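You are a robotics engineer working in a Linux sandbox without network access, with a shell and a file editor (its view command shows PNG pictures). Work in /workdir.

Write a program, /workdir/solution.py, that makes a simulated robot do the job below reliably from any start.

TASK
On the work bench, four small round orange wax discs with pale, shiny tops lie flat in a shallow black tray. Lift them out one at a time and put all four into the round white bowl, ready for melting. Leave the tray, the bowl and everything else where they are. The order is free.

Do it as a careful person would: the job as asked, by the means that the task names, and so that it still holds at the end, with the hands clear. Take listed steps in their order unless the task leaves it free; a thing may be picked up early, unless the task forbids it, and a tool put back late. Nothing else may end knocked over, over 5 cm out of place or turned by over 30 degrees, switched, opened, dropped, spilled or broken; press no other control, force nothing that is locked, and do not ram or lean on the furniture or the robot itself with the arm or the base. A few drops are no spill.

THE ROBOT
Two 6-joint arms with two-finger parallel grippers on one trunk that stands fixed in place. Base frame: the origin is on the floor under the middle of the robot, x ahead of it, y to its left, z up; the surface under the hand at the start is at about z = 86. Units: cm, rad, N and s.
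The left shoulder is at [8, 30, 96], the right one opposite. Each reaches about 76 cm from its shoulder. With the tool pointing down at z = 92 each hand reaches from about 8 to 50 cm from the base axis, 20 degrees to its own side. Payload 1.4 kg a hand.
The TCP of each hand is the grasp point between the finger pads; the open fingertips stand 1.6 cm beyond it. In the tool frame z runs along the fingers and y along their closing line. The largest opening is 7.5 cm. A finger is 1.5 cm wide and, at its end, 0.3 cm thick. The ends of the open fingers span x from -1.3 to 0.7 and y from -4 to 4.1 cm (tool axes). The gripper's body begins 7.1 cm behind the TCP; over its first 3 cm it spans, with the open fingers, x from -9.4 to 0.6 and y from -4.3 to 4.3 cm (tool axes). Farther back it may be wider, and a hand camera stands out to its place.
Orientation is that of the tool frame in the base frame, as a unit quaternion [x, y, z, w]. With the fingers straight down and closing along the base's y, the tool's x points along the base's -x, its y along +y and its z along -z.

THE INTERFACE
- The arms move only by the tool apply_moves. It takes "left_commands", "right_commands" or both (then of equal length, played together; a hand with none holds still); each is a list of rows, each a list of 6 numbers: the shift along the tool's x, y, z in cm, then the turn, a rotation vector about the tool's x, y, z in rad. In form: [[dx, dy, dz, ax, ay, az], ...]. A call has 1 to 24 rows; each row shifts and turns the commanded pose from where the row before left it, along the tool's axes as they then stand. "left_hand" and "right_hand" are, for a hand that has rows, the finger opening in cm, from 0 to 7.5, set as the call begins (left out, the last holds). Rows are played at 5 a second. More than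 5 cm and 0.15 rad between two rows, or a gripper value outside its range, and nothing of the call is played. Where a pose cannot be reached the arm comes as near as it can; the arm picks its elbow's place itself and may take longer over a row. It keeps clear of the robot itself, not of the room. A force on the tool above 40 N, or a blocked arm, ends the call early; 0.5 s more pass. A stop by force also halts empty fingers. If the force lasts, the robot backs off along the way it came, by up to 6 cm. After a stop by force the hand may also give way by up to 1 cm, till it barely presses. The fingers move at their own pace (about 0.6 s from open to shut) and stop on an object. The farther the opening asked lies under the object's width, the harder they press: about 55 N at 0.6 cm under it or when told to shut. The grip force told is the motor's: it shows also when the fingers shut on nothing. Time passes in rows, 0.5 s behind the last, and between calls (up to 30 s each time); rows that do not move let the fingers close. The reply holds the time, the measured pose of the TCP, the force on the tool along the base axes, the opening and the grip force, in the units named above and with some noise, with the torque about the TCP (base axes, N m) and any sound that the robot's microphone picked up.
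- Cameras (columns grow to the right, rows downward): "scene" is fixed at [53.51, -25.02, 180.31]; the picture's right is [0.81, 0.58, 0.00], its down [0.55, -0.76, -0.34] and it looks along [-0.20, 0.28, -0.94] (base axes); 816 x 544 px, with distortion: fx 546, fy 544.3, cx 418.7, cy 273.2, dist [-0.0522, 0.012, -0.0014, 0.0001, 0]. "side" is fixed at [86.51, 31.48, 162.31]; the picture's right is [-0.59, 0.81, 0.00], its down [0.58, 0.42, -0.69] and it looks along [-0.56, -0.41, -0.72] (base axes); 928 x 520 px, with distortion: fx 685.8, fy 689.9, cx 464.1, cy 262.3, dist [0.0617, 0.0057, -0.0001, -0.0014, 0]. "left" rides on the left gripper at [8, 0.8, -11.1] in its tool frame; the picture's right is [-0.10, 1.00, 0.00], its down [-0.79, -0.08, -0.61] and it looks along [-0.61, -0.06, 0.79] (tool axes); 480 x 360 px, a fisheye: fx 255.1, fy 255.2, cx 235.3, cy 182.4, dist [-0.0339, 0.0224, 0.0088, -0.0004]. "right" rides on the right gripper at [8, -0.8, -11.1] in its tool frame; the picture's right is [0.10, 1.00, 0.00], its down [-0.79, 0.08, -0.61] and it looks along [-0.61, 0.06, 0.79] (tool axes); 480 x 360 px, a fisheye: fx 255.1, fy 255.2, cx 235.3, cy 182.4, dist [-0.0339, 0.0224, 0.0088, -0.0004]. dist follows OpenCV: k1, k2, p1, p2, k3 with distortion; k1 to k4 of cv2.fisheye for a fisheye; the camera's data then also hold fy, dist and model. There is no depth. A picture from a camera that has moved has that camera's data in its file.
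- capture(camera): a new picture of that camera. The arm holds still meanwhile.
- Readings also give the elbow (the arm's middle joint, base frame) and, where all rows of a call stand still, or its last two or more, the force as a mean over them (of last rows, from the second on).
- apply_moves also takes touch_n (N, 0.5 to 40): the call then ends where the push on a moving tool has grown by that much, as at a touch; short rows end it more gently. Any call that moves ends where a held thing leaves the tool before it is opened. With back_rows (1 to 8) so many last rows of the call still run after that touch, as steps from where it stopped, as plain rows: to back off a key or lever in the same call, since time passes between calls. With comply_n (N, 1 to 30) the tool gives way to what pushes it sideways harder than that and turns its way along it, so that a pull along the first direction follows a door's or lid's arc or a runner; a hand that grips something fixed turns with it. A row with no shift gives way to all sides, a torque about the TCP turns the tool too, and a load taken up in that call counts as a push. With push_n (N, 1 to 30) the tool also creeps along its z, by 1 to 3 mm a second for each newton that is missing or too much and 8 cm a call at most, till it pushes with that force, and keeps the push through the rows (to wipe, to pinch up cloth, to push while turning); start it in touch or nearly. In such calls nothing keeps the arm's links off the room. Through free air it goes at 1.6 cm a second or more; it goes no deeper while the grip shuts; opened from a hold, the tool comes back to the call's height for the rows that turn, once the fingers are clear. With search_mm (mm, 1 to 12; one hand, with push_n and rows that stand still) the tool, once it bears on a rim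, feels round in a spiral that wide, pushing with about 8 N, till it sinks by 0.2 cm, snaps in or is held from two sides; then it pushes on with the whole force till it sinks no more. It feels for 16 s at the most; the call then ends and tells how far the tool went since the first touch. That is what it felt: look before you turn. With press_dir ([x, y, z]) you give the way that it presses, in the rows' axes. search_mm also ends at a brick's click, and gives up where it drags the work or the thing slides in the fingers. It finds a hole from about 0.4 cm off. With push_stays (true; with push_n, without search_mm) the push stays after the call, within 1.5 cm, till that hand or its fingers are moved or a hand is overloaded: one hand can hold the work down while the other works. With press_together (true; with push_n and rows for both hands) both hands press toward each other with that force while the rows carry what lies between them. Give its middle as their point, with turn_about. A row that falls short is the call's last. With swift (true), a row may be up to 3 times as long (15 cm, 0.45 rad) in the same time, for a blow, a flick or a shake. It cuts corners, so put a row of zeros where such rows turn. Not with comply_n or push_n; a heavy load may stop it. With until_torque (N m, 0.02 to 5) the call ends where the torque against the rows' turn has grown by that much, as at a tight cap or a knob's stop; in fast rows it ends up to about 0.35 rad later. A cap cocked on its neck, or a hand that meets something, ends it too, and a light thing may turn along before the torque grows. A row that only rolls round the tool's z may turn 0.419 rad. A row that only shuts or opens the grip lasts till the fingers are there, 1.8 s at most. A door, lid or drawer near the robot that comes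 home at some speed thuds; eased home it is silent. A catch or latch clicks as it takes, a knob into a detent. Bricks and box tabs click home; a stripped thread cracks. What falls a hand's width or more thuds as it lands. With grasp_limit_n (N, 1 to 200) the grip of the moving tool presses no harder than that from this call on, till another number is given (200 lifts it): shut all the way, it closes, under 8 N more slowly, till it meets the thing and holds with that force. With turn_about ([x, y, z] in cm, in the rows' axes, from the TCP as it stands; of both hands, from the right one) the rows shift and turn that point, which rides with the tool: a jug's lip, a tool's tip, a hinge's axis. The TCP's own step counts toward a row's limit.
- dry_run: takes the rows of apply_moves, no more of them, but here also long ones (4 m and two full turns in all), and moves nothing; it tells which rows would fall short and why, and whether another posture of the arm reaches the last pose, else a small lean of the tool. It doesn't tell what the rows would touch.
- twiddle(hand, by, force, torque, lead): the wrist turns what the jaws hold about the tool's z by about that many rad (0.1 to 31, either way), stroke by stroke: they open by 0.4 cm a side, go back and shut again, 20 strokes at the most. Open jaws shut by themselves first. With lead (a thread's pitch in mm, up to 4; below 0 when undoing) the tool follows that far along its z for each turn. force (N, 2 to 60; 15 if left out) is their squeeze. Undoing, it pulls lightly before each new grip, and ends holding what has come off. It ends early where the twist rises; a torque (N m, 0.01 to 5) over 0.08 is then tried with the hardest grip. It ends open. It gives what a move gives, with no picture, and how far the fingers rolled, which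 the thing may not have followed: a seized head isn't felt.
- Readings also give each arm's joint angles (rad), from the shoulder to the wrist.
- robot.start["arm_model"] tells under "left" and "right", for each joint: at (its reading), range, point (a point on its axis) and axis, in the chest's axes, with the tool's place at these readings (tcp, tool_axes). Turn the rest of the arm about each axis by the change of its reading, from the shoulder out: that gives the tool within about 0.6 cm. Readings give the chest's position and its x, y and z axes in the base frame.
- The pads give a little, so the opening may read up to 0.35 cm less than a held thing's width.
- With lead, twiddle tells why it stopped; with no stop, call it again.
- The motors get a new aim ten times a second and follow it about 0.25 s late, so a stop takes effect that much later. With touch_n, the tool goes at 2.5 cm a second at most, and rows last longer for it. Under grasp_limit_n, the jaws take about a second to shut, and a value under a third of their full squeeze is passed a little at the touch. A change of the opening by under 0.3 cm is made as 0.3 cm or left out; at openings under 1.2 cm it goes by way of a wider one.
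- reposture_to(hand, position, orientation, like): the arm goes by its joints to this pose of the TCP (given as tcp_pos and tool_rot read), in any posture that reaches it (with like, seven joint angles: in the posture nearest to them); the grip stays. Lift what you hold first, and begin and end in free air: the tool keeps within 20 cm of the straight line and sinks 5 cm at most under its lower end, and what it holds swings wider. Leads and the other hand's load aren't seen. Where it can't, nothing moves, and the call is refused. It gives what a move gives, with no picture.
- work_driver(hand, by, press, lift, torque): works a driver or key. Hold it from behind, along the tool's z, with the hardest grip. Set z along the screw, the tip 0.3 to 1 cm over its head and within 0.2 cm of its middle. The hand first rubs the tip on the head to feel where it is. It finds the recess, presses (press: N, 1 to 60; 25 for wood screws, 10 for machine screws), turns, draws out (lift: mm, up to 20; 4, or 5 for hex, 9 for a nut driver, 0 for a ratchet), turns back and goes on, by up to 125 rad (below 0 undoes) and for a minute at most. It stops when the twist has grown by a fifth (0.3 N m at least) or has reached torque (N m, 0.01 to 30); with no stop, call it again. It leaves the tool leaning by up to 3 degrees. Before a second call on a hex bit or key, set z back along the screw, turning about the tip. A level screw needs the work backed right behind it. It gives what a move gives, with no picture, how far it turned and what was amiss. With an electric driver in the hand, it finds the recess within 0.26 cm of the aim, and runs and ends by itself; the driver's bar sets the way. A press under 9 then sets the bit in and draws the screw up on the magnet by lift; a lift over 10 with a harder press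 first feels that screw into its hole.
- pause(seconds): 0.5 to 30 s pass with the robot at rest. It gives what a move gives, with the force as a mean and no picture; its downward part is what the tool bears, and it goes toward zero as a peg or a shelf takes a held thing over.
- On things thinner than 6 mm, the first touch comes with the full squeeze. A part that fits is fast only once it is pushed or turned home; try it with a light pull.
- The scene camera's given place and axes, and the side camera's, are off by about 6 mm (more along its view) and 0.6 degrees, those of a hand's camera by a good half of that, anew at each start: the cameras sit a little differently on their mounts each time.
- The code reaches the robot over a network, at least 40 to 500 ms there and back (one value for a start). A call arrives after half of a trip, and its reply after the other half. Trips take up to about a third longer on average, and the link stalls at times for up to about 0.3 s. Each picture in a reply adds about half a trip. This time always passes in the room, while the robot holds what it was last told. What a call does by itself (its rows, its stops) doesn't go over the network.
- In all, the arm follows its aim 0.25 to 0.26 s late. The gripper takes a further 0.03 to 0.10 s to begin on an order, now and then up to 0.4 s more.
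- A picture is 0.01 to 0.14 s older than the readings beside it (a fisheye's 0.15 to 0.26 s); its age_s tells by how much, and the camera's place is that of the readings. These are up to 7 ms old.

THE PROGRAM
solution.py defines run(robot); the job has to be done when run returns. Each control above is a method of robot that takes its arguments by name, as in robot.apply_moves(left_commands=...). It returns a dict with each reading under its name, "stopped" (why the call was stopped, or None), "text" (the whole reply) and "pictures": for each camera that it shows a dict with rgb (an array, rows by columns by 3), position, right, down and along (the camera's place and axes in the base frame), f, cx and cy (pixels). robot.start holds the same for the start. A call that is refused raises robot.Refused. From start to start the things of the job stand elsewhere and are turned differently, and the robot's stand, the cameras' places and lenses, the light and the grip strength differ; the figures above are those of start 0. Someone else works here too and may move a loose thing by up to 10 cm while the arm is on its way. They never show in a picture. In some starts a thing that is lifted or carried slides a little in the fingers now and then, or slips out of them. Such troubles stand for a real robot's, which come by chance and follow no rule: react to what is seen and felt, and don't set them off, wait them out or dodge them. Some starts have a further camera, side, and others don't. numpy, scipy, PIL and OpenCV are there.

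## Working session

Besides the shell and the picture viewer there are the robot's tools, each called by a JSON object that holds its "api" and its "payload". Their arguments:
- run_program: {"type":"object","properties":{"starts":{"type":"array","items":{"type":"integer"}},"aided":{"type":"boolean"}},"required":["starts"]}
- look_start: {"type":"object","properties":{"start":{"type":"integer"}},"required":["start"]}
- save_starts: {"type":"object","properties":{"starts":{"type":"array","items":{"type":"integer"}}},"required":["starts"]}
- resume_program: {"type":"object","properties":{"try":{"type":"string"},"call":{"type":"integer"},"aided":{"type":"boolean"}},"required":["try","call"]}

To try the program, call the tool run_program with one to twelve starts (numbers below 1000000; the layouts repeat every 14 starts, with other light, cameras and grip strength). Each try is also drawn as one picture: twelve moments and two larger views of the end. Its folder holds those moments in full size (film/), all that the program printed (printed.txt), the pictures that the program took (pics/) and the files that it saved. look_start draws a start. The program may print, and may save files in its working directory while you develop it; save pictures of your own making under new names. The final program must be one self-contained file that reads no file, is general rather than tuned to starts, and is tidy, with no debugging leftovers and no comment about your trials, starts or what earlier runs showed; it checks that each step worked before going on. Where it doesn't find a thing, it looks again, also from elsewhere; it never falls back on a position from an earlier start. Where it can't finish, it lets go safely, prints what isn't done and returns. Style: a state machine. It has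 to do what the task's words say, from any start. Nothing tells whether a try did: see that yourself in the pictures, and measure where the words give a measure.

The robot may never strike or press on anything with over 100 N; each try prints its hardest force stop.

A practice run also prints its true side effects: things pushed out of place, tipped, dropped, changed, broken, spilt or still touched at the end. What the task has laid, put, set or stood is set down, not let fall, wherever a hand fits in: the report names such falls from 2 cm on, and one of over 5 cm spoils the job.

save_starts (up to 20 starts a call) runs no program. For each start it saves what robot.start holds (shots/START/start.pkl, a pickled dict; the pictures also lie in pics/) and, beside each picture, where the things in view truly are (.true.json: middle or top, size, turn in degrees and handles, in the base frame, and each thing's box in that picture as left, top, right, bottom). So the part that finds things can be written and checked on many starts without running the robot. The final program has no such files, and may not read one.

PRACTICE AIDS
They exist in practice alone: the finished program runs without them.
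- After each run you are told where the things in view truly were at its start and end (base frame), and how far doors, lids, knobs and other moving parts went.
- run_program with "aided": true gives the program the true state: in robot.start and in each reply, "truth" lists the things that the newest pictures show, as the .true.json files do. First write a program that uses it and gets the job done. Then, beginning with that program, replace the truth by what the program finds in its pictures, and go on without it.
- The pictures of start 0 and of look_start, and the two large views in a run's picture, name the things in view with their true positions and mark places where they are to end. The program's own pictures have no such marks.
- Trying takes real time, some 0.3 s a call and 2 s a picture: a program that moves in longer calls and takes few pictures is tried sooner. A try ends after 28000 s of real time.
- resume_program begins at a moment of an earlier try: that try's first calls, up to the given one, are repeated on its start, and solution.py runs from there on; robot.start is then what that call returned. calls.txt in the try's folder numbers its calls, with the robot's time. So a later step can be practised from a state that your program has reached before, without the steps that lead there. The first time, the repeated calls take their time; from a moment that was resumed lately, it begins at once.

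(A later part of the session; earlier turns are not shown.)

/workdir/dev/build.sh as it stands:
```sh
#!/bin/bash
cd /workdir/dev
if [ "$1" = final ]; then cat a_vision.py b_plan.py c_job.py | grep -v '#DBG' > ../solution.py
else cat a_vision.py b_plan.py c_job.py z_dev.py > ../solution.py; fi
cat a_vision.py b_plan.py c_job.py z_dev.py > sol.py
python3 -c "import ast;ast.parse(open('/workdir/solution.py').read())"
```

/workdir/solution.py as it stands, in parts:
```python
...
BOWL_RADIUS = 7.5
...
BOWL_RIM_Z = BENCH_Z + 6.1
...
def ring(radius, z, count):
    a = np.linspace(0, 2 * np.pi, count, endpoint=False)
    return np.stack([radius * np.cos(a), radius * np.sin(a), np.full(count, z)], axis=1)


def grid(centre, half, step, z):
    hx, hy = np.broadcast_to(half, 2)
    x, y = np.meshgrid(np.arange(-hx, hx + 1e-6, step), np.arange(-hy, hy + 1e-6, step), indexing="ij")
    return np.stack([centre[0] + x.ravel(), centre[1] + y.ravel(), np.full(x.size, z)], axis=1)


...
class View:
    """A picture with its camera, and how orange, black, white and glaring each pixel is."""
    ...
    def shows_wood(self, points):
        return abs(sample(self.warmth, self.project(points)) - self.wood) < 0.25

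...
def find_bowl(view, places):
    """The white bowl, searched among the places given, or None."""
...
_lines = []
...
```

{"api": "run_program", "payload": {"starts": [58], "aided": true}}

```text
start 58: the program ran to its end; ended at 412 s after 211 calls; force stops 0; side effects: none; picture: runs/028_start58/film.png
truly, at the start (base frame, cm): wax disc middle [55.0, -22.7, 87.2], turned 90.0 degrees; washing bowl middle [52.5, 18.8, 89.1], turned -169.0 degrees; wax disc middle [55.0, -12.7, 87.2], turned 90.0 degrees; wax disc middle [61.0, -22.7, 87.2], turned 90.0 degrees; wax disc middle [61.0, -12.7, 87.2], turned 90.0 degrees; makeup tray middle [58.0, -17.7, 87.0], turned 90.0 degrees; cleaning cloth middle [55.7, 48.2, 86.3], its own corners [[65.0, 41.6, 86.3], [62.2, 57.1, 86.3], [46.7, 54.6, 86.3], [49.5, 39.1, 86.4]], 100% lying open; tablet drawer middle [62.5, -43.6, 72.8], slid to 0.0 (shut 0.0, open 33.0); battery drawer middle [62.5, 51.2, 72.8], slid to 0.0 (shut 0.0, open 33.0); comb middle [74.0, 21.3, 86.2], turned -94.0 degrees; dental drawer middle [62.5, 3.5, 72.8], slid to 0.0 (shut 0.0, open 33.0); pill crusher lever middle [77.0, -36.7, 95.6], turned to -75.0 degrees (shut -75.0, open 0.0); pill crusher middle [77.0, -40.5, 88.1], turned 0.0 degrees; saline bottle middle [78.0, -24.0, 91.4], turned -90.0 degrees; water jug middle [77.0, 40.3, 92.3], turned 90.0 degrees; saline bottle cap middle [78.0, -24.0, 96.3], turned -90.0 degrees
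truly, at the end (base frame, cm): wax disc middle [51.7, 16.4, 87.3], turned 122.0 degrees; washing bowl middle [52.5, 18.8, 89.1], turned -169.0 degrees; wax disc middle [54.7, 18.6, 87.2], turned 121.0 degrees; wax disc middle [52.7, 21.5, 88.0], turned 135.0 degrees; wax disc middle [50.7, 19.9, 87.2], turned 74.0 degrees; cleaning cloth middle [55.7, 48.2, 86.3], its own corners [[65.0, 41.6, 86.3], [62.2, 57.1, 86.3], [46.7, 54.6, 86.3], [49.5, 39.1, 86.4]], 100% lying open; makeup tray middle [59.0, -18.5, 87.0], turned 89.0 degrees; tablet drawer middle [62.5, -43.6, 72.8], slid to 0.0 (shut 0.0, open 33.0); battery drawer middle [62.5, 51.2, 72.8], slid to 0.0 (shut 0.0, open 33.0)
truly, parts that move: tablet drawer slides from 0 (shut) to 330 (open) mm: 0 at the start, 0 to 0 on the way, 0 at the end; battery drawer slides from 0 (shut) to 330 (open) mm: 0 at the start, 0 to 0 on the way, 0 at the end; dental drawer slides from 0 (shut) to 330 (open) mm: 0 at the start, 0 to 0 on the way, 0 at the end; pill crusher lever turns from -75 (shut) to 0 (open) degrees: -75 at the start, -75 to -75 on the way, -75 at the end; battery tester slider slides from 0 (shut) to 14 (open) mm: -0 at the start, -0 to -0 on the way, -0 at the end
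Done: all discs are in the bowl.
attempts 8
```

```bash
cd /workdir/dev && python3 t_sum2.py 028_start58 && grep -h '^wood' ../runs/028_start58/trace.txt | tr '\n' ' '; cat ../runs/028_start58/printed.txt
```

```text
== 028_start58

24 r [55.0,-12.7,87.2] b31.6 18.0 0 room 4.1 lean 8 >T dz0.1 | l16 w3.69 dz0.2
81 l [54.4,-9.1,87.2] b28.0 39.0 0 room 4.2 lean 8 q.75 dz-0.0 | l38 w3.67 BOWL dz0.2
148 r [61.2,-12.8,87.2] b32.8 27.0 0 room 5.1 lean 8 >T dz0.1 | l29 w3.71 dz-0.0
205 l [54.6,-8.6,87.2] b27.5 34.0 0 room 3.8 lean 8 q.84 dz-0.0 | l38 w3.67 BOWL dz-0.2
273 r [55.4,-22.9,87.2] b41.8 10.0 0 room 4.1 lean 8 >T dz0.1 | l11 w3.67 dz0.1
325 l [55.2,-9.3,87.2] b28.2 36.0 0 room 4.1 lean 8 q.72 dz0.1 | l41 w3.69 BOWL dz0.0
396 r [61.6,-23.2,87.2] b43.0 23.0 0 room 5.2 lean 8 >T dz0.1 | l24 w3.68 dz0.1
449 l [55.3,-9.6,87.2] b28.5 36.0 0 room 4.3 lean 8 q.82 dz-0.0 | l41 w3.71 BOWL dz-0.0
wood 0.00 wood 0.00 wood 0.00 wood 0.00 wood 0.00 wood 0.00 wood 0.06 wood 0.06 Done: all discs are in the bowl.
attempts 8
```

View /workdir/runs/028_start58/film.png

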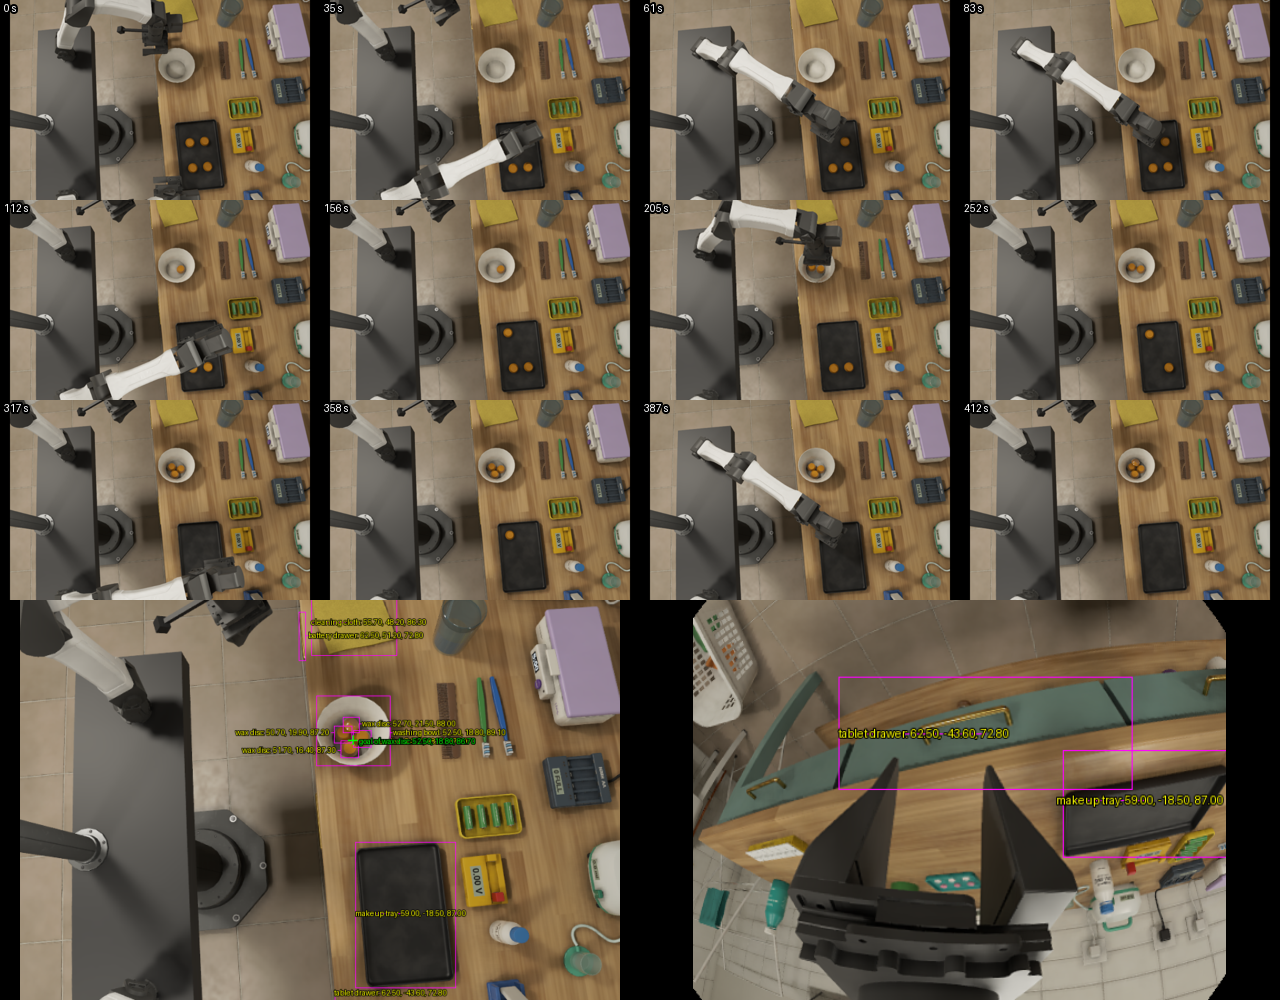

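```bash
cd /workdir/dev && mkdir -p old/v16 && cp a_vision.py b_plan.py c_job.py old/v16/ && ./build.sh && echo 'SAFE_LEAN = 31' >> ../solution.py && tail -3 ../solution.py
```

```text
        pickle.dump(_log, open('log.pkl', 'wb'))
        open('trace.txt', 'w').write('\n'.join(_lines) + '\n')
SAFE_LEAN = 31
```

{"api": "run_program", "payload": {"starts": [58], "aided": true}}

```text
start 58: the program ran to its end; ended at 434 s after 220 calls; force stops 0; side effects: none; picture: runs/029_start58/film.png
truly, at the start (base frame, cm): wax disc middle [55.0, -22.7, 87.2], turned 90.0 degrees; washing bowl middle [52.5, 18.8, 89.1], turned -169.0 degrees; wax disc middle [55.0, -12.7, 87.2], turned 90.0 degrees; wax disc middle [61.0, -22.7, 87.2], turned 90.0 degrees; wax disc middle [61.0, -12.7, 87.2], turned 90.0 degrees; makeup tray middle [58.0, -17.7, 87.0], turned 90.0 degrees; cleaning cloth middle [55.7, 48.2, 86.3], its own corners [[65.0, 41.6, 86.3], [62.2, 57.1, 86.3], [46.7, 54.6, 86.3], [49.5, 39.1, 86.4]], 100% lying open; tablet drawer middle [62.5, -43.6, 72.8], slid to 0.0 (shut 0.0, open 33.0); battery drawer middle [62.5, 51.2, 72.8], slid to 0.0 (shut 0.0, open 33.0); comb middle [74.0, 21.3, 86.2], turned -94.0 degrees; dental drawer middle [62.5, 3.5, 72.8], slid to 0.0 (shut 0.0, open 33.0); pill crusher lever middle [77.0, -36.7, 95.6], turned to -75.0 degrees (shut -75.0, open 0.0); pill crusher middle [77.0, -40.5, 88.1], turned 0.0 degrees; saline bottle middle [78.0, -24.0, 91.4], turned -90.0 degrees; water jug middle [77.0, 40.3, 92.3], turned 90.0 degrees; saline bottle cap middle [78.0, -24.0, 96.3], turned -90.0 degrees
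truly, at the end (base frame, cm): wax disc middle [52.4, 21.6, 87.9], turned 141.0 degrees; washing bowl middle [52.5, 18.8, 89.1], turned -169.0 degrees; wax disc middle [54.5, 18.3, 87.2], turned 125.0 degrees; wax disc middle [51.0, 17.1, 88.0], turned 143.0 degrees; wax disc middle [50.2, 19.5, 87.2], turned 131.0 degrees; cleaning cloth middle [55.7, 48.2, 86.3], its own corners [[65.0, 41.6, 86.3], [62.2, 57.1, 86.3], [46.7, 54.6, 86.3], [49.5, 39.1, 86.4]], 100% lying open; makeup tray middle [58.3, -18.5, 87.0], turned 90.0 degrees; tablet drawer middle [62.5, -43.6, 72.8], slid to 0.0 (shut 0.0, open 33.0); battery drawer middle [62.5, 51.2, 72.8], slid to 0.0 (shut 0.0, open 33.0)
truly, parts that move: tablet drawer slides from 0 (shut) to 330 (open) mm: 0 at the start, 0 to 0 on the way, 0 at the end; battery drawer slides from 0 (shut) to 330 (open) mm: 0 at the start, 0 to 0 on the way, 0 at the end; dental drawer slides from 0 (shut) to 330 (open) mm: 0 at the start, 0 to 0 on the way, 0 at the end; pill crusher lever turns from -75 (shut) to 0 (open) degrees: -75 at the start, -75 to -75 on the way, -75 at the end; battery tester slider slides from 0 (shut) to 14 (open) mm: -0 at the start, -0 to -0 on the way, -0 at the end
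Done: all discs are in the bowl.
attempts 8
```

```bash
cd /workdir/dev && grep -nE ' (5[7-9]|6[0-6])\.[0-9]' ../runs/027_start58/calls.txt | cut -c1-140 | head -12; head -3 ../runs/027_start58/calls.txt | cut -c1-160; python3 t_sum2.py 029_start58
```

```text
28:28 57.5 s apply_moves
29:29 57.9 s capture
30:30 62.5 s apply_moves
31:31 65.5 s apply_moves
32:32 65.9 s capture
1 2.5 s apply_moves
2 4.9 s apply_moves
3 7.5 s apply_moves
== 029_start58

24 r [55.0,-12.7,87.2] b31.6 18.0 0 room 4.1 lean 8 >B dz0.1 | l16 w3.71 dz0.2 BLK
84 l [50.8,-0.2,86.8] b19.1 22.0 0 room 4.3 lean 8 q.72 q.68 dz-0.0 | l23 w3.69 BOWL dz0.1
154 r [61.1,-12.9,87.2] b32.8 27.0 0 room 5.1 lean 8 >B dz0.1 | l28 w3.69 dz0.1 BLK
214 l [51.2,0.3,86.8] b18.5 20.0 0 room 5.1 lean 8 q.70 q.66 dz0.1 | l23 w3.71 BOWL dz-0.2
282 r [55.1,-23.0,87.2] b41.9 10.0 0 room 4.2 lean 8 >B dz0.0 | l10 w3.67 dz0.1 BLK
339 l [50.9,-0.2,86.8] b19.1 19.0 0 room 4.8 lean 8 q.80 q.66 dz0.1 | l22 w3.67 BOWL dz-0.0
407 r [61.2,-23.1,87.2] b42.8 23.0 0 room 5.1 lean 8 >B dz0.1 | l22 w3.68 dz0.2 BLK
467 l [51.1,-0.1,86.8] b19.0 19.0 0 room 5.0 lean 8 q.71 q.65 dz-0.1 | l22 w3.67 BOWL dz0.0
```

```bash
cd /workdir/dev && ./build.sh && cat >> ../solution.py <<'EOF'
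def run(robot):
    for cam in ('scene', 'side'):
        v = View(robot.capture(camera=cam)['pictures'][cam])
        old = np.array([52.3, 19.26, 92.11])
        print(cam, 'wood', np.mean(v.shows_wood(old + ring(BOWL_RADIUS - 1.5, 0, 32))), 'bowl', find_bowl(v, grid(old, 12, 0.8, BOWL_RIM_Z)), _lines[-1])
EOF
tail -5 ../solution.py | cut -c1-100
```

```text
def run(robot):
    for cam in ('scene', 'side'):
        v = View(robot.capture(camera=cam)['pictures'][cam])
        old = np.array([52.3, 19.26, 92.11])
        print(cam, 'wood', np.mean(v.shows_wood(old + ring(BOWL_RADIUS - 1.5, 0, 32))), 'bowl', find
```

{"api": "resume_program", "payload": {"try": "027_start58", "call": 30, "aided": true}}

```text
start 58: the program ran to its end; ended at 64 s after 2 calls; force stops 0; side effects: none; picture: runs/030_start58/film.png
truly, at the start (base frame, cm): wax disc middle [55.0, -22.7, 87.2], turned 90.0 degrees; washing bowl middle [52.5, 18.8, 89.1], turned -169.0 degrees; wax disc middle [55.0, -12.7, 87.2], turned 90.0 degrees; wax disc middle [61.0, -22.7, 87.2], turned 90.0 degrees; wax disc middle [61.0, -12.7, 87.2], turned 90.0 degrees; makeup tray middle [58.0, -17.7, 87.0], turned 90.0 degrees; cleaning cloth middle [55.7, 48.2, 86.3], its own corners [[65.0, 41.6, 86.3], [62.2, 57.1, 86.3], [46.7, 54.6, 86.3], [49.5, 39.1, 86.4]], 100% lying open; tablet drawer middle [62.5, -43.6, 72.8], slid to 0.0 (shut 0.0, open 33.0); battery drawer middle [62.5, 51.2, 72.8], slid to 0.0 (shut 0.0, open 33.0); comb middle [74.0, 21.3, 86.2], turned -94.0 degrees; dental drawer middle [62.5, 3.5, 72.8], slid to 0.0 (shut 0.0, open 33.0); pill crusher lever middle [77.0, -36.7, 95.6], turned to -75.0 degrees (shut -75.0, open 0.0); pill crusher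 middle [77.0, -40.5, 88.1], turned 0.0 degrees; saline bottle middle [78.0, -24.0, 91.4], turned -90.0 degrees; water jug middle [77.0, 40.3, 92.3], turned 90.0 degrees; saline bottle cap middle [78.0, -24.0, 96.3], turned -90.0 degrees
truly, at the end (base frame, cm): wax disc middle [55.1, -22.9, 87.2], turned 90.0 degrees; washing bowl middle [52.1, 10.6, 89.1], turned -170.0 degrees; wax disc middle [50.8, 0.1, 86.8], turned 105.0 degrees; wax disc middle [61.1, -22.9, 87.2], turned 90.0 degrees; wax disc middle [61.1, -12.9, 87.2], turned 90.0 degrees; makeup tray middle [58.1, -17.9, 87.0], turned 90.0 degrees; rechargeable battery middle [74.7, -0.7, 87.1], turned -90.0 degrees; dental drawer middle [62.5, 3.5, 72.8], slid to 0.0 (shut 0.0, open 33.0); rechargeable battery middle [77.6, -0.7, 87.1], turned -90.0 degrees; battery tray middle [79.0, -0.7, 86.8], turned -90.0 degrees; battery tester middle [76.0, -13.7, 87.5], turned -90.0 degrees; rechargeable battery middle [80.5, -0.7, 87.1], turned -90.0 degrees; comb middle [74.0, 21.3, 86.2], turned -94.0 degrees; battery tester slider middle [77.7, -17.2, 88.9], slid to -0.0 (shut 0.0, open 1.4); rechargeable battery middle [83.4, -0.7, 87.1], turned -90.0 degrees; saline bottle cap middle [78.0, -24.0, 96.3], turned -90.0 degrees
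truly, parts that move: tablet drawer slides from 0 (shut) to 330 (open) mm: 0 at the start, 0 to 0 on the way, 0 at the end; battery drawer slides from 0 (shut) to 330 (open) mm: 0 at the start, 0 to 0 on the way, 0 at the end; dental drawer slides from 0 (shut) to 330 (open) mm: 0 at the start, 0 to 0 on the way, 0 at the end; pill crusher lever turns from -75 (shut) to 0 (open) degrees: -75 at the start, -75 to -75 on the way, -75 at the end; battery tester slider slides from 0 (shut) to 14 (open) mm: -0 at the start, -0 to -0 on the way, -0 at the end
scene wood 0.5625 bowl None bowl [51.91 10.99 92.1 ] 0.47
side wood 0.6875 bowl [51.32911293 10.31529867 92.09814811] bowl [51.33 10.32 92.1 ] 0.91
```

```bash
cd /workdir/dev && ./build.sh && tail -2 ../solution.py
```

```text
        pickle.dump(_log, open('log.pkl', 'wb'))
        open('trace.txt', 'w').write('\n'.join(_lines) + '\n')
```

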